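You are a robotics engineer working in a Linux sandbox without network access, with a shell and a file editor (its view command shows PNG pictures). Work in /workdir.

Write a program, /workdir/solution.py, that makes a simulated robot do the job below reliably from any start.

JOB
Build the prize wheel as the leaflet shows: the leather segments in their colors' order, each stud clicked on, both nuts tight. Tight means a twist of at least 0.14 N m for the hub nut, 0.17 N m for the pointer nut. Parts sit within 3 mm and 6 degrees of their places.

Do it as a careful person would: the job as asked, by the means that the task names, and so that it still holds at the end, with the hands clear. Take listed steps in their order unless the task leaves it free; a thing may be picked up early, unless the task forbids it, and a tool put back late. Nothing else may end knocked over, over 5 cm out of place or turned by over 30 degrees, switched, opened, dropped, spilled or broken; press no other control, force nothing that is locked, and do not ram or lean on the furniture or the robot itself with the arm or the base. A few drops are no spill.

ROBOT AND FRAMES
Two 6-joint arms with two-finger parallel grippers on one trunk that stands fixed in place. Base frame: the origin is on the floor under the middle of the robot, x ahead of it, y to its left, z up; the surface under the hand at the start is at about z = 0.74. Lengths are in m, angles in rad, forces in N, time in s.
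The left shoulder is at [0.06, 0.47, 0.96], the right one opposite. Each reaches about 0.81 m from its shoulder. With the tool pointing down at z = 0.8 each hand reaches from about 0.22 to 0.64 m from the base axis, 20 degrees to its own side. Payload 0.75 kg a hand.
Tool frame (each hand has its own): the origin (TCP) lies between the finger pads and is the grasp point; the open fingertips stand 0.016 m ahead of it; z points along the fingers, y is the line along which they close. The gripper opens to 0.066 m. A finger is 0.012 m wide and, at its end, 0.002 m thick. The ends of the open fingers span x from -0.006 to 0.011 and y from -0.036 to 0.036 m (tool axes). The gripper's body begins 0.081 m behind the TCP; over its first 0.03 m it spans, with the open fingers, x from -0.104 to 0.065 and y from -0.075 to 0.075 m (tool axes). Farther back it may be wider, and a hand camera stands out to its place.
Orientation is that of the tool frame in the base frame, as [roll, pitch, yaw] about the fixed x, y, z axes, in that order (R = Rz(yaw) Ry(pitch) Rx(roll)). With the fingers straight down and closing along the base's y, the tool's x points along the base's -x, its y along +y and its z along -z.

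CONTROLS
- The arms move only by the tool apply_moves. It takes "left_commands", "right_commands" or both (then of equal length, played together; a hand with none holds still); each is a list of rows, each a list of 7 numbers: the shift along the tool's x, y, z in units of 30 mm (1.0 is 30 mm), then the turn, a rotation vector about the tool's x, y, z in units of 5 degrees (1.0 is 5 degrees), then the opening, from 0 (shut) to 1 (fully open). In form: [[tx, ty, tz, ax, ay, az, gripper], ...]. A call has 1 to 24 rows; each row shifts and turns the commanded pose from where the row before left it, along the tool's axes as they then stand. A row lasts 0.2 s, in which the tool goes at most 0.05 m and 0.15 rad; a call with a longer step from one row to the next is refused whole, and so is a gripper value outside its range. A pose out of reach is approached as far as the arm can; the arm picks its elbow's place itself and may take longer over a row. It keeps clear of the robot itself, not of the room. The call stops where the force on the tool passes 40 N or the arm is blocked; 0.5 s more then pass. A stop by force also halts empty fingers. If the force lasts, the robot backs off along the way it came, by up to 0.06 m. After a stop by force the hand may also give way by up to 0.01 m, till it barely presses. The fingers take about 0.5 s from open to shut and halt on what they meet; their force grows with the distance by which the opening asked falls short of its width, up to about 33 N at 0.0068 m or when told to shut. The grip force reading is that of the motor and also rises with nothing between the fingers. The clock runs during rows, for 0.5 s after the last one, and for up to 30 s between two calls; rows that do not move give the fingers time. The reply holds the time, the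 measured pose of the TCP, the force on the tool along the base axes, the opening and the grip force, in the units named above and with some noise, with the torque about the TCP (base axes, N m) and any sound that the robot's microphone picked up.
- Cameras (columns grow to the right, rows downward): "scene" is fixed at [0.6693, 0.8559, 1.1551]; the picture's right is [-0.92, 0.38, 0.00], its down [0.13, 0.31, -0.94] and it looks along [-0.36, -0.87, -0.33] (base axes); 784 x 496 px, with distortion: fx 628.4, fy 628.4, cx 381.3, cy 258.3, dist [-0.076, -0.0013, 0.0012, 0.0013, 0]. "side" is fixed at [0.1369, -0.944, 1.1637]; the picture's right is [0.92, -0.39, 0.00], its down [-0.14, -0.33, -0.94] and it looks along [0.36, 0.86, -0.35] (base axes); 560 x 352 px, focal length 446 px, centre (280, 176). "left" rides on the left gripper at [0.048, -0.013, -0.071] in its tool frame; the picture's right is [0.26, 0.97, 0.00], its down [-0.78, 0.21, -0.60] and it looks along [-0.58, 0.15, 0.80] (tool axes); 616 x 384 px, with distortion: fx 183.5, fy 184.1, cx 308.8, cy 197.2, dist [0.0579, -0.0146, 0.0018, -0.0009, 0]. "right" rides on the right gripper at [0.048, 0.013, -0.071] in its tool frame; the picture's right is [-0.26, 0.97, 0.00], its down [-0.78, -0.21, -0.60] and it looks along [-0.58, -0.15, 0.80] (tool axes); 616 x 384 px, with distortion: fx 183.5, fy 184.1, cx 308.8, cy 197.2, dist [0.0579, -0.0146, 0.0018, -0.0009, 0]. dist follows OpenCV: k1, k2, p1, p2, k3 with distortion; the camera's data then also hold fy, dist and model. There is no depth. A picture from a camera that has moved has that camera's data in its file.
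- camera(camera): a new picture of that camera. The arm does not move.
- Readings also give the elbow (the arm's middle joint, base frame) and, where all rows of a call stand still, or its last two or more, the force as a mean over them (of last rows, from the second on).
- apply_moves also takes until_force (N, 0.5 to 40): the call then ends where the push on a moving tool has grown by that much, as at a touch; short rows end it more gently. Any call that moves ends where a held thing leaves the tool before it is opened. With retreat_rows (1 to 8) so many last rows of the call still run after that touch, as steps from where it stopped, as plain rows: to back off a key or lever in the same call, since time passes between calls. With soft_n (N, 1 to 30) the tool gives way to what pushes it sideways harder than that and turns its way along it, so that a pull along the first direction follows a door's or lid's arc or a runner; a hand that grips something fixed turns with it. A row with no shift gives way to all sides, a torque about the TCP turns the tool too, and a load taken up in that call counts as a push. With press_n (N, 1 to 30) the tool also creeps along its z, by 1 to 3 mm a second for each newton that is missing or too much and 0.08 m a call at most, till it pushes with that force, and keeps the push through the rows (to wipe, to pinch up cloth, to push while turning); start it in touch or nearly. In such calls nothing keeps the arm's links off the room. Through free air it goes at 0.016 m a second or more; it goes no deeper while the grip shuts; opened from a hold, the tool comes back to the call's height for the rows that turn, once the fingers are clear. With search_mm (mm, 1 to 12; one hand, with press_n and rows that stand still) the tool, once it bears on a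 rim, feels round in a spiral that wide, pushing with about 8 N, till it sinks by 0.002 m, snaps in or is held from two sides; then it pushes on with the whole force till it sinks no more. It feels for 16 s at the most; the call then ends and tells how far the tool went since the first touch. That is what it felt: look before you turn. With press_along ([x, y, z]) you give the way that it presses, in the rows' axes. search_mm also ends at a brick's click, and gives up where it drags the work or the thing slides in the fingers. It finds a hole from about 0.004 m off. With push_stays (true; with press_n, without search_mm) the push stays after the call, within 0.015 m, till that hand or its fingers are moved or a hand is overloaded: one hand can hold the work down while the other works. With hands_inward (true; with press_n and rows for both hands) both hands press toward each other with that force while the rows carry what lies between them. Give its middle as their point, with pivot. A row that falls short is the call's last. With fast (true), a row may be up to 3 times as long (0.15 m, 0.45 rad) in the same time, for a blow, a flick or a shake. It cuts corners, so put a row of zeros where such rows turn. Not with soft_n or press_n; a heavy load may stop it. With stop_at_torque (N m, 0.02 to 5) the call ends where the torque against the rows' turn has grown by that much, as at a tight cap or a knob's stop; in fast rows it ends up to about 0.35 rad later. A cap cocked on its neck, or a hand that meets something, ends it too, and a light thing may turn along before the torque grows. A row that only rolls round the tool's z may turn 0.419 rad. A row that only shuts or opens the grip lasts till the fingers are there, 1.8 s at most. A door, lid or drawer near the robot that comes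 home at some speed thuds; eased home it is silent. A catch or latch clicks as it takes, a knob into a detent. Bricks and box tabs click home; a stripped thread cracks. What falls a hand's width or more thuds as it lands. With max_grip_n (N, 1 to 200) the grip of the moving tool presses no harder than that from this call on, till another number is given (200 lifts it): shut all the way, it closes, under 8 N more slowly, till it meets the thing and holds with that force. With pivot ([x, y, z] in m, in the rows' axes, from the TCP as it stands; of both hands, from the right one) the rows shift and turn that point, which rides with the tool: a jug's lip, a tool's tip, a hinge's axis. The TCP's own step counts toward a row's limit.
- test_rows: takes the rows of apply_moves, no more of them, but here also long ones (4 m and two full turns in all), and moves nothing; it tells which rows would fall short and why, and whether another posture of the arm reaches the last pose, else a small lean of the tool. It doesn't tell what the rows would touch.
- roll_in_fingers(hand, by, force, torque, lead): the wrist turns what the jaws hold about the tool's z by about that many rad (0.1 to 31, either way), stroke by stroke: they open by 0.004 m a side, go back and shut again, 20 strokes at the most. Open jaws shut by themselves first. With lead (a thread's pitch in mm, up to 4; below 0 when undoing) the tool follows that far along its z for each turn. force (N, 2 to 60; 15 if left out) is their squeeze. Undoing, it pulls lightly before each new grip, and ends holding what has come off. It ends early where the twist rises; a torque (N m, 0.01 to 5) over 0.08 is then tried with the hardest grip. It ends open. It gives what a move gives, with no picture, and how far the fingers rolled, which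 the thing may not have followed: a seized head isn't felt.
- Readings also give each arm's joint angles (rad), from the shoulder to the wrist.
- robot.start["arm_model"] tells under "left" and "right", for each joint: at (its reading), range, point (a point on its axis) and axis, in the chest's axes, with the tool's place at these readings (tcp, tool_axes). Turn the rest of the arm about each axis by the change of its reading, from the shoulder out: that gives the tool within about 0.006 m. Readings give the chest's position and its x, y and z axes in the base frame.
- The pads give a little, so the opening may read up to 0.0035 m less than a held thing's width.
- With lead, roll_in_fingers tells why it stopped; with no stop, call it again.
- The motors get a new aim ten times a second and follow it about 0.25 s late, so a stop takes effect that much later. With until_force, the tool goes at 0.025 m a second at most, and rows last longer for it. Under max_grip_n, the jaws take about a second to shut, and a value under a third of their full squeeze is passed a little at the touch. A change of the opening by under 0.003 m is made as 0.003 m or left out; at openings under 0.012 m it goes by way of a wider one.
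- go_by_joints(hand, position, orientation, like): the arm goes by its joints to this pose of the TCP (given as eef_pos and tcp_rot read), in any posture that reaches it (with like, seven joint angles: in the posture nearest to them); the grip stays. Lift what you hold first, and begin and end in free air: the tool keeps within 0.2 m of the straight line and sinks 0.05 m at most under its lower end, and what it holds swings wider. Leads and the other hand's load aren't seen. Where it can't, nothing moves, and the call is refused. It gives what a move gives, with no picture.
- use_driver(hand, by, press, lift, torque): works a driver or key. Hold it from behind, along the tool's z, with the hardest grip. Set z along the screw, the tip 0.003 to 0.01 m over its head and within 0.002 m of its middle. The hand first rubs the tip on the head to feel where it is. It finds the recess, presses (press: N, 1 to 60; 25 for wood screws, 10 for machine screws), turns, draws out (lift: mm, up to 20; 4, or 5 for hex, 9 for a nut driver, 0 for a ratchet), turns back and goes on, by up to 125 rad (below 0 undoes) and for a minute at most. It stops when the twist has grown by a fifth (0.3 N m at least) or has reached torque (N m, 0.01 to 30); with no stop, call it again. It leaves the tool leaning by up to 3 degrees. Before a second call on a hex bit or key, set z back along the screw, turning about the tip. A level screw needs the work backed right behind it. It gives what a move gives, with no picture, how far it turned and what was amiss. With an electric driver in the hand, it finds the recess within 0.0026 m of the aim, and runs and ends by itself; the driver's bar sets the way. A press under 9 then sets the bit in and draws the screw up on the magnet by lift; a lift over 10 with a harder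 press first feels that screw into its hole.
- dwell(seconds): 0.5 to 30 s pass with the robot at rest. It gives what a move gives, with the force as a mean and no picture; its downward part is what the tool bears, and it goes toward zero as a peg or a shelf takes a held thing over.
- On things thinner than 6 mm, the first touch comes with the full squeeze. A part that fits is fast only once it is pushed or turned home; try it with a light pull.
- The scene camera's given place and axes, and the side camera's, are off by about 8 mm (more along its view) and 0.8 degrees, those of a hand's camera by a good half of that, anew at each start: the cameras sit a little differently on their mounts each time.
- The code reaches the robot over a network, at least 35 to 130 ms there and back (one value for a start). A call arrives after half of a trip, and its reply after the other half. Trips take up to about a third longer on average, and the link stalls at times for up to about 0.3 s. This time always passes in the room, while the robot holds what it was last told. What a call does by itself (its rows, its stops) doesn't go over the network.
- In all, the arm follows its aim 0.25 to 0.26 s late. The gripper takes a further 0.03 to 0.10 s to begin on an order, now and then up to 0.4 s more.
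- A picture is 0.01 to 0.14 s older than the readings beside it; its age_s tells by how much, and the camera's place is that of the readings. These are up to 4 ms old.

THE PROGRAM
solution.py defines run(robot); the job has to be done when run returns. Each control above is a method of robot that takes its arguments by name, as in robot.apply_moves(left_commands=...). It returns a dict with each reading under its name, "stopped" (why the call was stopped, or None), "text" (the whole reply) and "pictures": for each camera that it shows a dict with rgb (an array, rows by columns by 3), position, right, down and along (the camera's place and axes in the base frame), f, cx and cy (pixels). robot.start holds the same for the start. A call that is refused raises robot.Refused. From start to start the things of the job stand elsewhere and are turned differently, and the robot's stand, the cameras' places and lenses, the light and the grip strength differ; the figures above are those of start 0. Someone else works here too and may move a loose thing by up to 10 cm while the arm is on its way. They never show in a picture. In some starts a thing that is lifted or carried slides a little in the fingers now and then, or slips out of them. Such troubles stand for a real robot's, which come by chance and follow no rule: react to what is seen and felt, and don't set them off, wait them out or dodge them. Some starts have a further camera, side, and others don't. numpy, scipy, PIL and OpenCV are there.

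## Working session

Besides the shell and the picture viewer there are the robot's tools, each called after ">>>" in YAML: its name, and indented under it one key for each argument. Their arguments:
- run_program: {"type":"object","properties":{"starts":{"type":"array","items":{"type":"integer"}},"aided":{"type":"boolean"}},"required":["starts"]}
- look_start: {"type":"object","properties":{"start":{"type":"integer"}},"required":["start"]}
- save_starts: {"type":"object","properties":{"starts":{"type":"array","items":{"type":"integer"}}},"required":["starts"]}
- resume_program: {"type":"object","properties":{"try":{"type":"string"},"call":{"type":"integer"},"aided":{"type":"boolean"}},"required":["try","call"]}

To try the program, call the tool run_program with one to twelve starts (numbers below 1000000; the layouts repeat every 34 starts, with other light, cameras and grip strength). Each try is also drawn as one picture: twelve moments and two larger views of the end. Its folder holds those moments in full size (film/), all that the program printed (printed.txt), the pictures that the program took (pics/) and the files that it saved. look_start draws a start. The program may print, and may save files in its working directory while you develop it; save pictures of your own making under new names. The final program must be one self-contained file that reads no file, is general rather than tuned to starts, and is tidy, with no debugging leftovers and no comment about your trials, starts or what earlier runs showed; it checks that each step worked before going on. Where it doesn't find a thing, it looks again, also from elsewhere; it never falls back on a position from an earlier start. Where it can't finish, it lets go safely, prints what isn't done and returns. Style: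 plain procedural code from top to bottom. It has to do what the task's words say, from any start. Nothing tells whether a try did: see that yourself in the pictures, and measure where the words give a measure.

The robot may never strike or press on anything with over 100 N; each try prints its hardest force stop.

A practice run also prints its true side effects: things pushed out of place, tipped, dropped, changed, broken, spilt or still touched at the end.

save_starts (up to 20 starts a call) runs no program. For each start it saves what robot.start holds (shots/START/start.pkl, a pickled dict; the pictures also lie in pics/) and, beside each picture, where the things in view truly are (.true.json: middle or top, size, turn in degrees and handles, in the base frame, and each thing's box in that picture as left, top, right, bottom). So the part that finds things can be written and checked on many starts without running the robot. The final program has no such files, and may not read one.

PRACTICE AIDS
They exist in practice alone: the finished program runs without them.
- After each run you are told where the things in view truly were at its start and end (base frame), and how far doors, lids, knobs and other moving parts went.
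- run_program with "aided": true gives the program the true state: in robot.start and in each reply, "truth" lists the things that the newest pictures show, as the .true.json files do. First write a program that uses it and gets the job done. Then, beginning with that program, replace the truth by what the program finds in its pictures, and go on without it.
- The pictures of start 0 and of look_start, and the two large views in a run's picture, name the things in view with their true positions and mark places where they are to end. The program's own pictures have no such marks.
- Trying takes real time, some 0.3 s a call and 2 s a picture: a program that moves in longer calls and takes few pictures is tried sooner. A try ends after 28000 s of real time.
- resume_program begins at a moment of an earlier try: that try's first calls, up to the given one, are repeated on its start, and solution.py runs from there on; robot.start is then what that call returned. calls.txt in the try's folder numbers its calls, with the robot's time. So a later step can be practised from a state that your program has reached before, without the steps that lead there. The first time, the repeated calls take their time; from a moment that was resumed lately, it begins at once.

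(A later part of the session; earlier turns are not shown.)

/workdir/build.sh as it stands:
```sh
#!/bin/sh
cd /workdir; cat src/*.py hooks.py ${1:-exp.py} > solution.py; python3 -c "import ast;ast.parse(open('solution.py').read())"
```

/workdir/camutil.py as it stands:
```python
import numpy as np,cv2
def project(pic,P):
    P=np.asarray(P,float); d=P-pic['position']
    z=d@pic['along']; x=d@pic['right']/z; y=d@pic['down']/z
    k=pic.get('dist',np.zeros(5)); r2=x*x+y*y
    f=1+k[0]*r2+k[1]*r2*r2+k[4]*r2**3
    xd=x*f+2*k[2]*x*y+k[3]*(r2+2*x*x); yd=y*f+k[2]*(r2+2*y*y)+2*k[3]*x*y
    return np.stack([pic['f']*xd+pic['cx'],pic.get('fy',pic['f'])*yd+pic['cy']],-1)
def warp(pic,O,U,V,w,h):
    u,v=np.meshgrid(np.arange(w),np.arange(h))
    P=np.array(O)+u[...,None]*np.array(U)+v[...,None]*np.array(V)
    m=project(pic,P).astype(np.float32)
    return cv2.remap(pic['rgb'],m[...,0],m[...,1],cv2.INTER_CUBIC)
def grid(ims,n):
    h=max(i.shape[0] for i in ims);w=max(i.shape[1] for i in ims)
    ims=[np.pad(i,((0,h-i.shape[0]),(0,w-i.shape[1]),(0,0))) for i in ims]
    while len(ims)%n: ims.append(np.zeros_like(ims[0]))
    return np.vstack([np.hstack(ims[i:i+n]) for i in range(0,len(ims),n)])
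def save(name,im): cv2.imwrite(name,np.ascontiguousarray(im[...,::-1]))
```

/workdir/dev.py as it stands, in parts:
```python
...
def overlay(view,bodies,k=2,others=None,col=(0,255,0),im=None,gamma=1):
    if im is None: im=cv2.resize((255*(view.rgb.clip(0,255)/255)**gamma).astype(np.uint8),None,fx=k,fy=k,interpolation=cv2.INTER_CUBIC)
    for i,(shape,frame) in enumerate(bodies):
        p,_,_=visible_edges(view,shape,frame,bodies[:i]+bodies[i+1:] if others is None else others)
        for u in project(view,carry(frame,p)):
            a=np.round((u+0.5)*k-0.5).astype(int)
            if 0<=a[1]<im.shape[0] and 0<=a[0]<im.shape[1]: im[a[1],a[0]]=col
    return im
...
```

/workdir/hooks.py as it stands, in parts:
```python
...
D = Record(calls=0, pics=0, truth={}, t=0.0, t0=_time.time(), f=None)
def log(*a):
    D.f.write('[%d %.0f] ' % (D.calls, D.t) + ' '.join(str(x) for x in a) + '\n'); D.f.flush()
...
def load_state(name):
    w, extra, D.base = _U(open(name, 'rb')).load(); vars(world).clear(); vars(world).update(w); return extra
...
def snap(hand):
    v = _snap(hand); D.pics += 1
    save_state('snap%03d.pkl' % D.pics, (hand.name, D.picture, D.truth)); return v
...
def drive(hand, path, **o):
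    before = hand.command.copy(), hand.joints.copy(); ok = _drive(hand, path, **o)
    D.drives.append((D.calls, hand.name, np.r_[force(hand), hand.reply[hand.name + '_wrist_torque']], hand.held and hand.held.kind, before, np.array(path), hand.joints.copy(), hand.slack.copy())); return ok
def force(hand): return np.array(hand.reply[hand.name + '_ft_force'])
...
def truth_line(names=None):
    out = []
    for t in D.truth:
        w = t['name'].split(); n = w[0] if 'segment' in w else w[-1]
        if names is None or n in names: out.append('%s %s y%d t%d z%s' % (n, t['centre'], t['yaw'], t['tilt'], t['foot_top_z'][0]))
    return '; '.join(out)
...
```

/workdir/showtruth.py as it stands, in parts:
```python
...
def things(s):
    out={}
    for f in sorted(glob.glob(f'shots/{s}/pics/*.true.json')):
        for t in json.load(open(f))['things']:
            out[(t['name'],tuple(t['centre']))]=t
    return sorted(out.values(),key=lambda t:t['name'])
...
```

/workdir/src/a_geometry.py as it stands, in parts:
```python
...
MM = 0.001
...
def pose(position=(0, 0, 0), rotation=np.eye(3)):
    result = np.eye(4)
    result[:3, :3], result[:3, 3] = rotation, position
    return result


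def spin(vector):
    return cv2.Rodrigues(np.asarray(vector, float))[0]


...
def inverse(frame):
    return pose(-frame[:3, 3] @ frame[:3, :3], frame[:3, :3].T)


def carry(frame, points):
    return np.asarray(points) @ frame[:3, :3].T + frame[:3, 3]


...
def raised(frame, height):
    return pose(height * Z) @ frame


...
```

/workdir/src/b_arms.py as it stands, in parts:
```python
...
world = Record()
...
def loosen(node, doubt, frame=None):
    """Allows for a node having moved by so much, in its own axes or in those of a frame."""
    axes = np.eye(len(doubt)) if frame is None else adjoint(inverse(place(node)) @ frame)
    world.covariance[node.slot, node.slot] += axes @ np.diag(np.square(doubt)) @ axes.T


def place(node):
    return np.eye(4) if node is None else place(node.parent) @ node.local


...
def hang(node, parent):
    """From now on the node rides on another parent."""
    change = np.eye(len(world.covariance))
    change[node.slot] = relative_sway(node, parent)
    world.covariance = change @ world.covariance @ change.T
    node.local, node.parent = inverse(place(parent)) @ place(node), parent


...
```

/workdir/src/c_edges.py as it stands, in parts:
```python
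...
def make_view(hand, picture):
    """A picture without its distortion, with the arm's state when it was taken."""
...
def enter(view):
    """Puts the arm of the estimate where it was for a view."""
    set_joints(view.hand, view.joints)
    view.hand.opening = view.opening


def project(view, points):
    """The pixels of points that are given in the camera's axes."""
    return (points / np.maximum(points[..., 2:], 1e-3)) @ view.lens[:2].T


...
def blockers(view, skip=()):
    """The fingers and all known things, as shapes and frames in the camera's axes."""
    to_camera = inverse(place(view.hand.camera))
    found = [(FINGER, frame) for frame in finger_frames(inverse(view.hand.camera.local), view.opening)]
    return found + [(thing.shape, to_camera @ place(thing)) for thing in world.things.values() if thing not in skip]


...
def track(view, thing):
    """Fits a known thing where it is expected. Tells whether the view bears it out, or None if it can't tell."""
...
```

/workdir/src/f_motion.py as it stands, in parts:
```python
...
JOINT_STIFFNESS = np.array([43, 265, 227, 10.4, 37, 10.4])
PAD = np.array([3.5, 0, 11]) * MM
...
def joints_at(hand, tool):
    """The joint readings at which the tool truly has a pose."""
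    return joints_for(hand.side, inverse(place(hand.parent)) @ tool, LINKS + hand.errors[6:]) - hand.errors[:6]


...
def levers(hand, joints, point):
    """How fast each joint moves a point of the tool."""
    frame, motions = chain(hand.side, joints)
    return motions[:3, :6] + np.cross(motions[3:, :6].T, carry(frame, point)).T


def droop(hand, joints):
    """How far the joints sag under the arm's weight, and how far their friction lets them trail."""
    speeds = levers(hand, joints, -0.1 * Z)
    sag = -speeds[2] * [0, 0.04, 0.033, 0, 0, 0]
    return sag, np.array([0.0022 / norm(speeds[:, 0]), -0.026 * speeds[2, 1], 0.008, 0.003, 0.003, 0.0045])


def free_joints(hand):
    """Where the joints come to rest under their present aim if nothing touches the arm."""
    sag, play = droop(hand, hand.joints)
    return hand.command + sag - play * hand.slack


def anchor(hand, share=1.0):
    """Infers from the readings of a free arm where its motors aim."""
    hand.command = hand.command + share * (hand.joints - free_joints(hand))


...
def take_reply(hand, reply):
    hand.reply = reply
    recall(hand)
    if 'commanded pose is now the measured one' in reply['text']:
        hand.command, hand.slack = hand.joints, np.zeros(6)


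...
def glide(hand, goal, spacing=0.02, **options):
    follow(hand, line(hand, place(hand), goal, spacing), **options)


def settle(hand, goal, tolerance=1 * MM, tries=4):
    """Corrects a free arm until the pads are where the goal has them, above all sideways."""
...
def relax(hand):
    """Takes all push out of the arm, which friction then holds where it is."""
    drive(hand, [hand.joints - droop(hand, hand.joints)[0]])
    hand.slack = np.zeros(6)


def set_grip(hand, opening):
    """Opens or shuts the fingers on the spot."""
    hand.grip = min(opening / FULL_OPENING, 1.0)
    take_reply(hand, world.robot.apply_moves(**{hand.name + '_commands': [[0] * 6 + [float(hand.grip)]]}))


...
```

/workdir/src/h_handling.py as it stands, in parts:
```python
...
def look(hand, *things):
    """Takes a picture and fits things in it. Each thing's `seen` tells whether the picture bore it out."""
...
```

```bash
cd /workdir && cat > exp.py <<'E'
def about(point, angle):
    return pose(point, spin(angle * Z)) @ pose(-np.asarray(point))
def experiment(robot):
    load_state('/workdir/runs/021_start6/st_hub nut_on.pkl'); T = world.things
    for h in world.hands.values(): take_reply(h, robot.start)
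    h = world.hands['right']; nut = h.held
    off = lambda: np.r_[(place(nut) - place(T['plinth']))[:3, 3] * 1e3].round(2)
    state = lambda: (off(), 'z %.2f' % (place(h)[2, 3] * 1e3), 'q6 %.3f' % h.joints[5], 'defl %.3f' % ((h.command - h.joints)[5] * 10.4), force(h), h.reply['right_wrist_torque'], h.opening, h.reply['right_grasp_force'])
    def turn(angle, push=None, **o):
        start, c = place(h), place(T['plinth'])[:3, 3]
        n = int(abs(angle) / 0.12) + 1
        path = [joints_at(h, about(c, -angle * k / n) @ start) for k in range(1, n + 1)]
        aims, before, slack = [], free_joints(h), h.slack
        for joints in path:
            sag, play = droop(h, joints)
            if push: joints = joints - push * Z @ levers(h, joints, PAD) / JOINT_STIFFNESS
            slack = np.where(abs(joints - before) > 5e-4, np.sign(joints - before), slack)
            aims.append(joints - sag + play * slack); before = joints
        drive(h, aims, **o)
        if not push: anchor(h, 0.5)
    def shut(f):
        h.grip = 0; take_reply(h, robot.apply_moves(right_commands=[[0] * 7], max_grip_n=f))
    glide(h, raised(place(h), 4 * MM)); turn(-2.6 - h.joints[5]); look(h, nut, T['plinth']); log('back', *state())
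    goal = lambda z: pose(place(T['plinth'])[:3, 3] + z * Z - place(nut)[:3, 3]) @ place(h)
    settle(h, goal(0.088), 0.7 * MM, 3); log('ready', *state())
    glide(h, goal(0.084), 0.004, learn=0); log('touch', *state())
    glide(h, goal(0.083), force=-3 * Z); log('bear', *state())
    turn(5.2, 3); log('turn', *state())
    for s in range(11):
        relax(h); set_grip(h, 0.04); hang(nut, T['plinth']); h.held = None
        turn(-2.6 - h.joints[5]); loosen(nut, [0.3 * MM, 0.3 * MM, 0.5 * MM, 0, 0, 0]); look(h, nut, T['plinth']); log('back', *state())
        g = pose(place(T['plinth'])[:3, 3] * [1, 1, 0] + (place(nut)[2, 3] + 0.012) * Z, place(h)[:3, :3]) @ pose([-2.5 * MM, 0, -11 * MM])
        settle(h, g, 1 * MM, 2)
        shut(10); hang(nut, h); h.held = nut; log('shut', *state())
        try:
            turn(5.2, 1, stop_at_torque=0.1); log('turn', *state())
        except Trouble as t:
            log(t, *state())
            if off()[2] < 79.5: break
    relax(h); set_grip(h, 0.04); hang(nut, T['plinth']); h.held = None
    turn(-h.joints[5]); look(h, nut, T['plinth']); log('back', *state(), truth_line(['plinth', 'cover', 'disc']))
    shut(200); log('shut', *state())
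    for k in range(30):
        drive(h, [h.command + [0, 0, 0, 0, 0, 0.012]]); log('ramp', *state())
        if k % 5 == 4: snap(h); log(truth_line(['plinth', 'cover', 'disc']))
    relax(h); set_grip(h, 0.04)
    look(h, nut, T['plinth']); log('end', *state())
E
./build.sh
```

```text
(no output)
```

>>> resume_program:
  try: "021_start6"
  call: 687
  aided: true

```text
start 6: the program ran to its end; ended at 1169 s after 118 calls; force stops 0; side effects: none; picture: runs/024_start6/film.png
truly, at the start (base frame, m): wheel plinth middle [0.428, -0.01, 0.8], turned -90.0 degrees; nylon bush middle [0.416, 0.289, 0.76], turned -104.0 degrees; wheel disc middle [0.563, 0.363, 0.769], turned 7.0 degrees; red leather segment middle [0.549, -0.215, 0.759], turned 9.0 degrees; cream leather segment middle [0.3, -0.345, 0.759], turned 18.0 degrees; blue leather segment middle [0.431, -0.195, 0.759], turned 0.0 degrees; yellow leather segment middle [0.571, -0.339, 0.759], turned 95.0 degrees; black leather segment middle [0.412, -0.403, 0.759], turned 103.0 degrees; green leather segment middle [0.329, -0.213, 0.759], turned -40.0 degrees; hub cover middle [0.43, 0.148, 0.761], turned -90.0 degrees; pointer post middle [0.354, 0.162, 0.782], turned -2.0 degrees; pointer arrow middle [0.505, 0.165, 0.757], turned 152.0 degrees; dome stud middle [0.275, 0.372, 0.759], turned 52.0 degrees; dome stud middle [0.296, 0.453, 0.747], turned -173.0 degrees; dome stud middle [0.268, 0.328, 0.759], turned -93.0 degrees; dome stud middle [0.283, 0.083, 0.759], turned 108.0 degrees
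truly, at the end (base frame, m): wheel plinth middle [0.405, -0.172, 0.8], turned -90.0 degrees; wheel disc middle [0.378, -0.173, 0.805], turned 152.0 degrees; red leather segment middle [0.44, -0.171, 0.803], turned 2.0 degrees; cream leather segment middle [0.407, -0.119, 0.803], turned 61.0 degrees; blue leather segment middle [0.345, -0.12, 0.803], turned 121.0 degrees; yellow leather segment middle [0.316, -0.175, 0.803], turned -179.0 degrees; black leather segment middle [0.349, -0.227, 0.803], turned -119.0 degrees; green leather segment middle [0.41, -0.226, 0.803], turned -59.0 degrees; hub cover middle [0.378, -0.173, 0.821], turned 162.0 degrees; pointer post middle [0.354, 0.162, 0.782], turned -2.0 degrees; pointer arrow middle [0.505, 0.165, 0.757], turned 152.0 degrees; dome stud middle [0.409, -0.115, 0.819], turned 15.0 degrees; dome stud middle [0.444, -0.171, 0.819], turned -116.0 degrees; dome stud middle [0.413, -0.229, 0.818], turned -71.0 degrees; dome stud middle [0.344, -0.117, 0.819], turned -173.0 degrees; dome stud middle [0.312, -0.175, 0.819], turned -29.0 degrees
calls 118 pics 16 real 430
```

```bash
cd /workdir && cat runs/024_start6/log.txt | grep -v "look\|REPLY.*\[\]" | cut -c1-250
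```

```text
[3 940] back [-0.57 -0.45 85.93] z 863.80 q6 -2.593 defl 0.020 [ 6.4  7.9 -3.6] [-0.09, 0.16, -0.13] 0.0286 22.6
[6 943] ready [ 0.21  1.1  88.9 ] z 866.75 q6 -2.598 defl -0.046 [-7.4 -6.6  0.6] [0.09, 0.0, -0.09] 0.0286 23.1
[7 944] touch [ 0.59  1.14 84.52] z 862.34 q6 -2.598 defl -0.062 [1.9 2.3 7.2] [-0.08, 0.13, -0.05] 0.0286 22.8
[8 945] bear [ 0.96  1.34 84.28] z 862.06 q6 -2.599 defl -0.050 [4.1 4.7 9.9] [-0.05, 0.14, -0.12] 0.0286 23.0
[10 955] turn [-0.41  0.72 83.06] z 860.83 q6 2.568 defl 0.150 [ 8.1  5.5 -0.1] [-0.11, 0.11, 0.11] 0.0283 22.5
[15 967] back [-0.44  0.46 83.55] z 861.28 q6 -2.571 defl -0.030 [ 4.  5. -3.] [0.03, -0.09, -0.11] 0.0403 0.0
[17 969] shut [-0.44  0.46 83.55] z 859.48 q6 -2.579 defl -0.013 [-5.1 -4.3  0.6] [0.06, -0.09, 0.09] 0.0286 9.1
[19 982] turn [-1.19 -0.06 82.6 ] z 858.53 q6 2.596 defl 0.126 [ 8.4  6.8 -2.4] [-0.1, 0.09, 0.17] 0.0286 9.0
[24 994] back [-0.93 -0.06 82.89] z 859.08 q6 -2.585 defl -0.016 [ 6.8  7.4 -2.7] [-0.05, 0.08, -0.15] 0.0395 0.0
[27 997] shut [-0.93 -0.06 82.89] z 858.98 q6 -2.582 defl 0.040 [-7.1 -6.4  0.7] [0.16, -0.12, 0.17] 0.0286 8.6
[29 1007] turn [-0.47 -0.55 81.42] z 857.51 q6 2.604 defl 0.123 [ 6.1  6.5 -2.7] [-0.11, 0.03, 0.13] 0.0286 8.5
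[34 1019] back [-0.34 -0.26 81.68] z 857.13 q6 -2.594 defl -0.003 [ 7.   6.8 -3.7] [-0.01, -0.07, -0.08] 0.0395 0.0
[37 1022] shut [-0.34 -0.26 81.68] z 857.57 q6 -2.604 defl 0.015 [-3.2 -2.2  2. ] [-0.11, 0.07, -0.05] 0.0286 9.1
[39 1036] turn [-0.25 -0.38 80.61] z 856.50 q6 2.589 defl -0.007 [ 4.9  5.5 -3.6] [0.09, 0.16, 0.13] 0.0286 8.9
[44 1048] back [-0.24 -0.39 81.03] z 855.99 q6 -2.586 defl -0.072 [ 7.2  7.5 -2.2] [-0.04, 0.05, -0.13] 0.0395 0.0
[47 1051] shut [-0.24 -0.39 81.03] z 856.75 q6 -2.584 defl 0.046 [-5.2 -4.4 -0.8] [0.02, -0.14, 0.06] 0.0291 8.4
[49 1065] turn [-0.09 -0.33 77.04] z 852.75 q6 2.599 defl 0.179 [3.1 3.6 2.6] [-0.08, 0.03, 0.17] 0.0286 8.3
[54 1077] back [-0.52 -0.07 78.84] z 853.00 q6 -2.608 defl 0.033 [-7.9 -6.   0.3] [0.02, -0.11, -0.08] 0.0398 0.1
[56 1079] shut [-0.52 -0.07 78.84] z 854.08 q6 -2.612 defl -0.019 [9.  7.8 0.5] [-0.08, 0.12, -0.17] 0.0289 8.6
[58 1091] turn [-0.27 -0.45 78.36] z 853.61 q6 2.578 defl 0.170 [7.4 8.1 0.8] [-0.11, -0.01, 0.2] 0.0289 8.0
[63 1103] back [-0.48 -0.39 78.98] z 854.80 q6 -2.609 defl 0.002 [-5.8 -6.1  1. ] [0.06, 0.0, -0.13] 0.0398 0.0
[64 1104] shut [-0.48 -0.39 78.98] z 854.63 q6 -2.607 defl -0.026 [-2.6 -0.2  2.8] [-0.09, 0.14, -0.12] 0.0291 8.1
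[66 1120] turn [-0.1  -1.83 77.77] z 853.42 q6 2.586 defl 0.183 [ 8.   8.3 -4.4] [0.01, 0.07, 0.2] 0.0294 10.3
[71 1131] back [-0.25 -1.07 78.51] z 853.97 q6 -2.605 defl -0.004 [-7.9 -6.6  0.4] [0.12, -0.01, -0.15] 0.0403 0.0
[73 1134] shut [-0.25 -1.07 78.51] z 853.77 q6 -2.612 defl 0.015 [-2.3 -1.8  0.8] [-0.11, 0.09, -0.12] 0.0291 8.4
[74 1135]    REPLY apply_moves {'stop_at_torque': 0.1} ['stopped in row 3 (right hand): the torque grew by the amount asked; the commanded pose is now the measured one']
[74 1135] the right arm was stopped: stopped in row 3 (right hand): the torque grew by the amount asked; the commanded pose is now the measured one [-0.12 -0.95 78.45] z 853.72 q6 -2.386 defl 0.000 [-2.5 -0.6  0.1] [0.01, 0.04, -0.22] 0.0291 8.6
[78 1142] back [ 0.43 -0.58 78.44] z 861.01 q6 0.053 defl 0.110 [-6.  -8.4  0.1] [0.14, 0.0, 0.08] 0.04 0.1 plinth [0.405, -0.173, 0.8] y-90 t0 z0.752; disc [0.378, -0.173, 0.805] y152 t0 z0.788; cover [0.378, -0.173, 0.821] y162 t0 z0.812
[79 1143] shut [ 0.43 -0.58 78.44] z 861.03 q6 0.057 defl 0.063 [-4.  -3.4  1.6] [0.04, 0.05, 0.0] 0.0289 22.7
[80 1144] ramp [ 0.43 -0.58 78.44] z 861.02 q6 0.061 defl 0.147 [-2.8 -3.6  1.2] [0.11, 0.04, 0.19] 0.0289 22.5
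[81 1145] ramp [ 0.43 -0.58 78.44] z 861.12 q6 0.070 defl 0.179 [-3.7 -3.1  0.8] [0.02, 0.13, 0.23] 0.0289 23.1
[82 1146] ramp [ 0.43 -0.58 78.44] z 861.11 q6 0.091 defl 0.091 [-2.4 -4.   1. ] [0.07, 0.14, 0.23] 0.0289 22.9
[83 1146] ramp [ 0.43 -0.58 78.44] z 861.11 q6 0.099 defl 0.132 [-2.4 -3.8  1.2] [-0.16, 0.03, 0.27] 0.0289 22.9
[84 1147] ramp [ 0.43 -0.58 78.44] z 861.11 q6 0.113 defl 0.109 [-2.2 -3.6  1.2] [0.08, 0.17, 0.22] 0.0286 23.5
[85 1147] plinth [0.405, -0.173, 0.8] y-90 t0 z0.752; disc [0.378, -0.173, 0.805] y152 t0 z0.788; cover [0.378, -0.173, 0.821] y162 t0 z0.812
[86 1148] ramp [ 0.43 -0.58 78.44] z 861.12 q6 0.117 defl 0.191 [-2.2 -3.1  2.2] [-0.13, 0.04, 0.27] 0.0286 23.0
[87 1149] ramp [ 0.43 -0.58 78.44] z 861.02 q6 0.138 defl 0.101 [-2.4 -4.2 -0.4] [0.02, 0.22, 0.19] 0.0286 23.2
[88 1150] ramp [ 0.43 -0.58 78.44] z 861.02 q6 0.145 defl 0.152 [-2.3 -4.5  1.2] [-0.14, 0.01, 0.24] 0.0286 22.9
[89 1150] ramp [ 0.43 -0.58 78.44] z 861.01 q6 0.162 defl 0.100 [-2.8 -4.8  0.9] [0.15, 0.1, 0.22] 0.0286 23.1
[90 1151] ramp [ 0.43 -0.58 78.44] z 861.01 q6 0.174 defl 0.096 [-3.3 -4.6  0.4] [0.14, 0.1, 0.26] 0.0283 22.9
[91 1151] plinth [0.405, -0.173, 0.8] y-90 t0 z0.752; disc [0.378, -0.173, 0.805] y152 t0 z0.788; cover [0.378, -0.173, 0.821] y162 t0 z0.812
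[92 1152] ramp [ 0.43 -0.58 78.44] z 861.02 q6 0.179 defl 0.169 [-3.  -4.   0.6] [-0.04, -0.03, 0.32] 0.0283 23.5
[93 1153] ramp [ 0.43 -0.58 78.44] z 861.01 q6 0.202 defl 0.058 [-2.  -4.5 -0.2] [0.07, 0.22, 0.26] 0.0283 22.7
[94 1154] ramp [ 0.43 -0.58 78.44] z 861.02 q6 0.205 defl 0.153 [-1.9 -2.4  0.8] [-0.12, 0.13, 0.38] 0.0281 23.3
[95 1154] ramp [ 0.43 -0.58 78.44] z 861.02 q6 0.214 defl 0.176 [-2.8 -4.6  0.4] [0.16, 0.13, 0.31] 0.0281 22.9
[96 1155] ramp [ 0.43 -0.58 78.44] z 861.02 q6 0.229 defl 0.149 [ 1.1 -2.2  1.8] [-0.09, 0.1, 0.32] 0.0281 22.8
[97 1155] plinth [0.405, -0.173, 0.8] y-90 t0 z0.752; disc [0.378, -0.173, 0.805] y152 t0 z0.788; cover [0.378, -0.173, 0.821] y162 t0 z0.812
[98 1156] ramp [ 0.43 -0.58 78.44] z 861.02 q6 0.234 defl 0.223 [ 1.2 -1.4  2.7] [-0.13, 0.06, 0.37] 0.0281 22.7
[99 1157] ramp [ 0.43 -0.58 78.44] z 861.01 q6 0.245 defl 0.232 [0.6 0.4 2. ] [-0.11, 0.08, 0.38] 0.0281 23.4
[100 1158] ramp [ 0.43 -0.58 78.44] z 861.02 q6 0.255 defl 0.256 [ 0.8 -2.1  2.3] [-0.15, 0.05, 0.4] 0.0281 22.6
[101 1158] ramp [ 0.43 -0.58 78.44] z 861.01 q6 0.268 defl 0.239 [ 0.7 -1.4  1.3] [-0.08, 0.01, 0.41] 0.0281 23.2
[102 1159] ramp [ 0.43 -0.58 78.44] z 861.01 q6 0.281 defl 0.235 [-3.4 -5.6  1.2] [0.01, -0.02, 0.44] 0.0281 23.4
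[103 1159] plinth [0.405, -0.173, 0.8] y-90 t0 z0.752; disc [0.378, -0.173, 0.805] y152 t0 z0.788; cover [0.378, -0.173, 0.821] y162 t0 z0.812
[104 1160] ramp [ 0.43 -0.58 78.44] z 861.01 q6 0.294 defl 0.221 [-0.2 -1.4  0.4] [-0.08, 0.13, 0.41] 0.0281 23.1
[105 1161] ramp [ 0.43 -0.58 78.44] z 860.91 q6 0.306 defl 0.221 [-0.5 -2.4  1.4] [-0.08, 0.0, 0.4] 0.0281 23.3
[106 1161] ramp [ 0.43 -0.58 78.44] z 860.92 q6 0.317 defl 0.232 [ 0.5 -1.9  1.7] [-0.09, 0.07, 0.4] 0.0281 23.4
[107 1162] ramp [ 0.43 -0.58 78.44] z 860.91 q6 0.329 defl 0.234 [ 0.3 -0.9  1.7] [-0.05, 0.06, 0.43] 0.0281 22.8
[108 1163] ramp [ 0.43 -0.58 78.44] z 860.91 q6 0.341 defl 0.233 [ 0.7 -1.3  0.8] [-0.1, 0.05, 0.37] 0.0281 23.4
[109 1163] plinth [0.405, -0.172, 0.8] y-90 t0 z0.752; disc [0.378, -0.173, 0.805] y152 t0 z0.788; cover [0.378, -0.173, 0.821] y162 t0 z0.812
[110 1164] ramp [ 0.43 -0.58 78.44] z 861.02 q6 0.352 defl 0.238 [ 0.6 -2.   2.5] [-0.11, -0.01, 0.4] 0.0281 23.6
[111 1165] ramp [ 0.43 -0.58 78.44] z 861.02 q6 0.365 defl 0.236 [ 1.9 -1.6  0.9] [-0.05, 0.03, 0.38] 0.0281 23.2
[112 1165] ramp [ 0.43 -0.58 78.44] z 861.02 q6 0.375 defl 0.252 [ 0.3 -1.4  2.3] [-0.07, 0.03, 0.42] 0.0281 23.3
[113 1166] ramp [ 0.43 -0.58 78.44] z 861.01 q6 0.388 defl 0.237 [-2.2 -4.6  0.9] [-0.04, -0.06, 0.46] 0.0281 22.9
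[114 1167] ramp [ 0.43 -0.58 78.44] z 861.01 q6 0.400 defl 0.242 [ 0.7 -1.9  1.6] [-0.16, 0.03, 0.45] 0.0281 23.3
[115 1167] plinth [0.405, -0.172, 0.8] y-90 t0 z0.752; disc [0.378, -0.173, 0.805] y152 t0 z0.788; cover [0.378, -0.173, 0.821] y162 t0 z0.812
[118 1169] end [ 0.34  0.14 78.54] z 860.81 q6 0.399 defl -0.001 [1. 1. 0.] [-0.03, 0.08, -0.02] 0.0403 0.0
[118 1169] END 16 pics 430 s real
```

```bash
cd /workdir && for s in 1 6 9; do echo == $s; grep -B1 "LEFT" runs/021_start$s/log.txt | grep -v "^--" | cut -c1-150 | paste - - | sed 's/\[[0-9]* [0-9]*\] //g' | cut -c1-200; done
```

```text
== 1
look plinth True 0.86 bush True 0.87	LEFT bush [-0.1  0.2 -0.2 -0.2 -0.3 -0. ] T:[-9.  2.  0.] y-108 t0 z[0.772, 0.788]
look plinth True 0.85 disc True 0.85	LEFT disc [-0.3  0.4  0.6 -0.   0.1  0. ] T:[-8.  1. -1.] y134 t0 z[0.788, 0.822]
look plinth True 0.89 disc True 0.80 blue True 0.92	LEFT blue [-0.3  0.   0.2  0.2  0.6  0. ] T:[-9.  2. -0.] y-77 t0 z[0.796, 0.81]
look plinth True 0.88 disc True 0.68 cream True 0.97	LEFT cream [-0.2  0.7  0.1 -1.1 -0.2  0. ] T:[-9.  3. -0.] y-136 t0 z[0.796, 0.81]
look plinth True 0.90 disc True 0.66 red True 0.87	LEFT red [-0.6  0.4  0.7 -0.7  0.2  0. ] T:[-8.  2. -1.] y163 t0 z[0.796, 0.81]
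look plinth True 0.84 disc True 0.68 green True 0.76	LEFT green [-0.7  0.7  1.  -1.3 -0.2  0. ] T:[-7.  2. -1.] y103 t0 z[0.796, 0.81]
look plinth True 0.87 disc True 0.62 black True 0.92	LEFT black [-1.2  0.3 -0.6 -0.   0.7 -0. ] T:[-9.  1.  0.] y88 t0 z[0.796, 0.81]
look plinth True 0.87 disc True 0.67 yellow True 0.95	LEFT yellow [-0.3 -0.1 -0.1 -1.  -0.1  0. ] T:[-9.  2. -0.] y131 t0 z[0.796, 0.81]
look plinth True 0.93 disc True 0.74 stud 1 True 0.99	LEFT stud 1 [ 0.  -0.  -0.1 -0.  -0.   0. ] T:far
look plinth True 0.88 disc True 0.67 stud 2 True 0.97	LEFT stud 2 [-0.1  0.  -0.5 -0.  -0.1 -0. ] T:far
look plinth True 0.92 disc True 0.61 stud 3 True 0.75	LEFT stud 3 [ 0.4 -0.6 -0.1 -0.4 -0.  -0. ] T:[-9.  2. -0.] y-50 t0 z[0.81, 0.825]
look plinth True 0.95 disc True 0.69 stud 4 True 0.97	LEFT stud 4 [-0.2 -0.1 -0.4 -0.1 -0.   0. ] T:[-7.  3. -0.] y51 t0 z[0.81, 0.825]
== 6
look plinth True 0.84 bush True 0.94	LEFT bush [ 0.4 -0.  -0.5 -0.1 -0.8  0. ] T:[-6. -4.  0.] y-145 t0 z[0.772, 0.788]
look plinth True 0.88 disc True 0.86	LEFT disc [ 0.3  0.2  0.5  0.   0.1 -0. ] T:[-6. -4. -1.] y-30 t0 z[0.788, 0.822]
look plinth True 0.88 disc True 0.71 blue True 0.74	LEFT blue [-1.2 -1.3  1.3  0.9  0.5  0. ] T:[-5. -2. -2.] y-60 t0 z[0.796, 0.81]
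look plinth True 0.88 disc True 0.65 cream True 0.78	LEFT cream [-1.1 -0.4  0.7  1.3  0.3 -0. ] T:[-6. -2. -1.] y-121 t0 z[0.796, 0.81]
look plinth True 0.83 disc True 0.63 red True 0.94	LEFT red [-0.3  0.2 -0.2 -0.4  0.6 -0. ] T:[-6. -1. -0.] y180 t0 z[0.796, 0.81]
look plinth True 0.78 disc True 0.71 green True 0.90	LEFT green [-0.5  0.1  0.4  0.4  0.3 -0. ] T:[-7. -2. -1.] y120 t0 z[0.796, 0.81]
look plinth True 0.89 disc True 0.64 black True 0.83	LEFT black [-0.3  1.   1.1 -1.1 -0.7  0. ] T:[-6. -1. -1.] y165 t0 z[0.796, 0.81]
look plinth True 0.75 disc True 0.55 yellow True 0.74	LEFT yellow [-0.9  0.8  0.8  0.2  0.2  0. ] T:[-5. -2. -1.] y106 t0 z[0.796, 0.81]
look plinth True 0.98 disc True 0.58 stud 1 True 0.98	LEFT stud 1 [ 0.8 -0.   1.   0.   0.1  0. ] T:far
look plinth True 0.94 disc True 0.58 stud 2 True 0.91	LEFT stud 2 [ 0.9 -1.2  0.6 -0.3  0.3 -0. ] T:far
look plinth True 0.87 disc True 0.59 stud 3 True 0.94	LEFT stud 3 [ 0.1 -0.3  0.2 -0.1  0.   0. ] T:[-6. -2.  1.] y112 t0 z[0.811, 0.826]
look plinth True 0.84 disc True 0.55 stud 4 True 0.97	LEFT stud 4 [ 0.7  0.7 -0.  -0.3 -0.2  0. ] T:[-6. -1. -0.] y-148 t0 z[0.81, 0.825]
look plinth True 0.92 disc True 0.59 stud 5 True 0.93	LEFT stud 5 [ 0.6 -0.6  0.7  0.1  0.  -0. ] T:[-6. -3. -0.] y28 t0 z[0.811, 0.826]
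look plinth True 0.92 disc True 0.58 stud 6 True 0.92	LEFT stud 6 [ 0.5 -0.8  1.2  0.3  0.1  0. ] T:[-6. -3. -1.] y-39 t0 z[0.811, 0.826]
look plinth True 0.86 cover True 0.76	LEFT cover [ 0.1  0.9 -2.4 -0.8 -0.1 -0. ] T:[-7. -1.  2.] y-127 t0 z[0.812, 0.83]
== 9
look plinth True 0.84 bush True 0.86	LEFT bush [-0.  -0.1  0.1  1.1 -0.8 -0. ] T:[ 1.  5. -0.] y-109 t0 z[0.772, 0.788]
look plinth True 0.85 disc True 0.84	LEFT disc [-0.3  0.1  0.6  0.1  0.1  0. ] T:[ 2.  5. -1.] y151 t0 z[0.788, 0.822]
look plinth True 0.83 disc True 0.76 blue True 0.93	LEFT blue [-0.1 -0.  -0.4  0.7  0.1 -0. ] T:[1. 5. 0.] y-59 t0 z[0.796, 0.81]
look plinth True 0.83 disc True 0.71 cream True 0.96	LEFT cream [-0.   0.9  0.2 -1.1 -0.4  0. ] T:[ 1.  5. -0.] y-120 t0 z[0.796, 0.81]
look plinth True 0.83 disc True 0.56 red True 0.82	LEFT red [-0.9  0.4 -1.1  0.9 -0.3 -0. ] T:[1. 6. 1.] y-176 t0 z[0.796, 0.81]
look plinth True 0.92 disc True 0.65 green True 0.93	LEFT green [-0.6  0.2 -0.3 -0.5 -0.1  0. ] T:[ 1.  5. -0.] y123 t0 z[0.796, 0.81]
look plinth True 0.81 disc True 0.56 black True 0.88	LEFT black [-1.5  0.2  0.  -0.9 -0.9  0. ] T:[ 1.  5. -1.] y62 t0 z[0.796, 0.81]
look plinth True 0.77 disc False 0.54 yellow True 0.96	LEFT yellow [-0.7 -0.1  0.3 -1.1 -0.5 -0. ] T:[ 1.  5. -1.] y1 t0 z[0.796, 0.81]
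look plinth True 0.82 disc True 0.62 stud 1 True 0.98	LEFT stud 1 [ 0.2 -0.1  0.  -0.1 -0.2 -0. ] T:[ 0.  5. -1.] y24 t0 z[0.81, 0.825]
look plinth True 0.71 disc False 0.48 stud 2 True 0.84	LEFT stud 2 [-0.  -0.  -0.2  0.  -0.2  0. ] T:far
```

View /workdir/runs/024_start6/film.png

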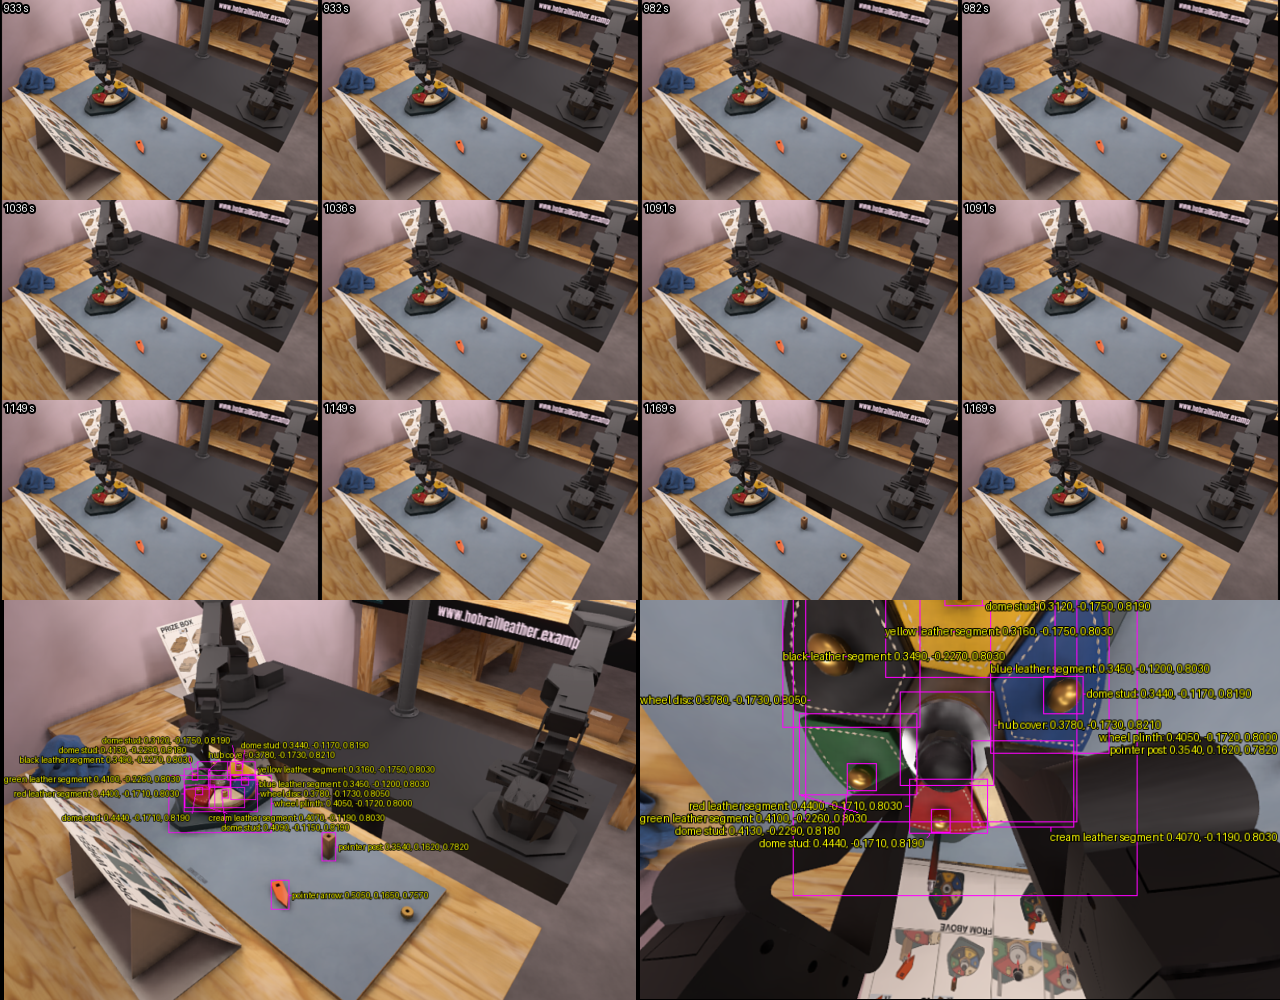

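```bash
cd /workdir && grep -n "cover\|hub nut" runs/021_start6/log.txt | cut -c1-120 | head -40; cat > t12.py <<'E'
from dev import *
D.robot=None
def crop_on(path, name, k=5, half=45, draw=True, gamma=1):
    hn,pic,truth=load_state(path);h=world.hands[hn];v=make_view(h,pic);enter(v)
    t=world.things[name];ok=track(v,t);F=inverse(place(h.camera))@place(t)
    u=project(v,carry(F,t.shape.middle)).astype(int)
    im=overlay(v,[(t.shape,F)] if draw else [],k,others=blockers(v,[t]),gamma=gamma)
    im=np.pad(im,((half*k,half*k),(half*k,half*k),(0,0)))
    if not (0<=u[0]<616 and 0<=u[1]<384): return np.zeros((2*half*k,2*half*k,3),np.uint8)
    return im[u[1]*k:(u[1]+2*half)*k,u[0]*k:(u[0]+2*half)*k].copy()
if __name__=='__main__':
    run,name=sys.argv[1:3]
    ims=[crop_on(f'runs/{run}/snap{int(n):03d}.pkl',name,4,50,gamma=0.6) for n in sys.argv[3:]]
    save('v/a.png',grid(ims,4))
E
python3 t12.py 021_start6 cover 143 144 145 146 147 148 149 150 151 152 153 154; cp v/a.png v/b.png; python3 t12.py 021_start6 'hub nut' 158 159 160 161 162 163 164 165 166 167 168 169
```

```text
341:[588 804] PLAN cover ('left', 45, 0, np.float64(4.02))
342:[588 804] RELAY cover left 0 0.3687956110883384 [0.34  0.    0.752]
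343:[591 813] look cover True 0.64 mat None 0.94
344:[593 814] look cover True 0.74
345:[596 817] grasp cover [ 0.2  0.2 -0.1  0.1  0.1  0. ]
346:[599 819] look cover True 0.76
348:[601 823] look cover True 0.78 mat None 0.94
350:[607 828] look cover True 0.80
351:[607 828] PLAN cover ('right', 0, 0, np.float64(0.0))
352:[610 839] look cover True 0.68 mat True 0.99
353:[612 840] look cover True 0.69
354:[614 842] grasp cover [ 0.  -0.4 -0.5 -0.1  0.1  0. ]
355:[617 844] look cover True 0.75
357:[617 844] STATE cover_held call 617
358:[619 847] look cover True 0.84 plinth True 0.92
359:[621 848] look cover True 0.81 plinth True 0.95
364:[630 857] look plinth True 0.86 cover True 0.76
365:[630 857] LEFT cover [ 0.1  0.9 -2.4 -0.8 -0.1 -0. ] T:[-7. -1.  2.] y-127 t0 z[0.812, 0.83]
366:[630 857] STATE cover call 630
379:[652 891] located hub nut [0.447 0.214 0.764] lean 0 T:far
380:[652 891] PLAN hub nut None
381:[652 891] RELAY hub nut left 0 0.4905054509534475 [0.34  0.    0.752]
382:[654 896] look hub nut True 0.95 mat True 0.99
383:[656 897] look hub nut True 0.91
384:[659 900] grasp hub nut [ 0.5 -0.3  0.9  0.1  0.3 -0.2]
385:[662 902] look hub nut True 0.90
387:[664 906] look hub nut True 0.90 mat None 0.99
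389:[670 911] look hub nut True 0.95
390:[670 911] PLAN hub nut ('right', 0, 0, np.float64(0.0))
391:[673 922] look hub nut True 0.89 mat True 0.99
392:[675 923] look hub nut True 0.87
393:[678 926] grasp hub nut [-1.1  0.9 -1.4  0.3 -0.4 -0.8]
394:[681 928] look hub nut True 0.82
396:[681 928] STATE hub nut_held call 681
397:[683 931] look hub nut True 0.83 plinth True 0.94
398:[685 932] look hub nut True 0.79 plinth None 0.94
401:[687 934] STATE hub nut_on call 687
407:    mount('hub nut')
```

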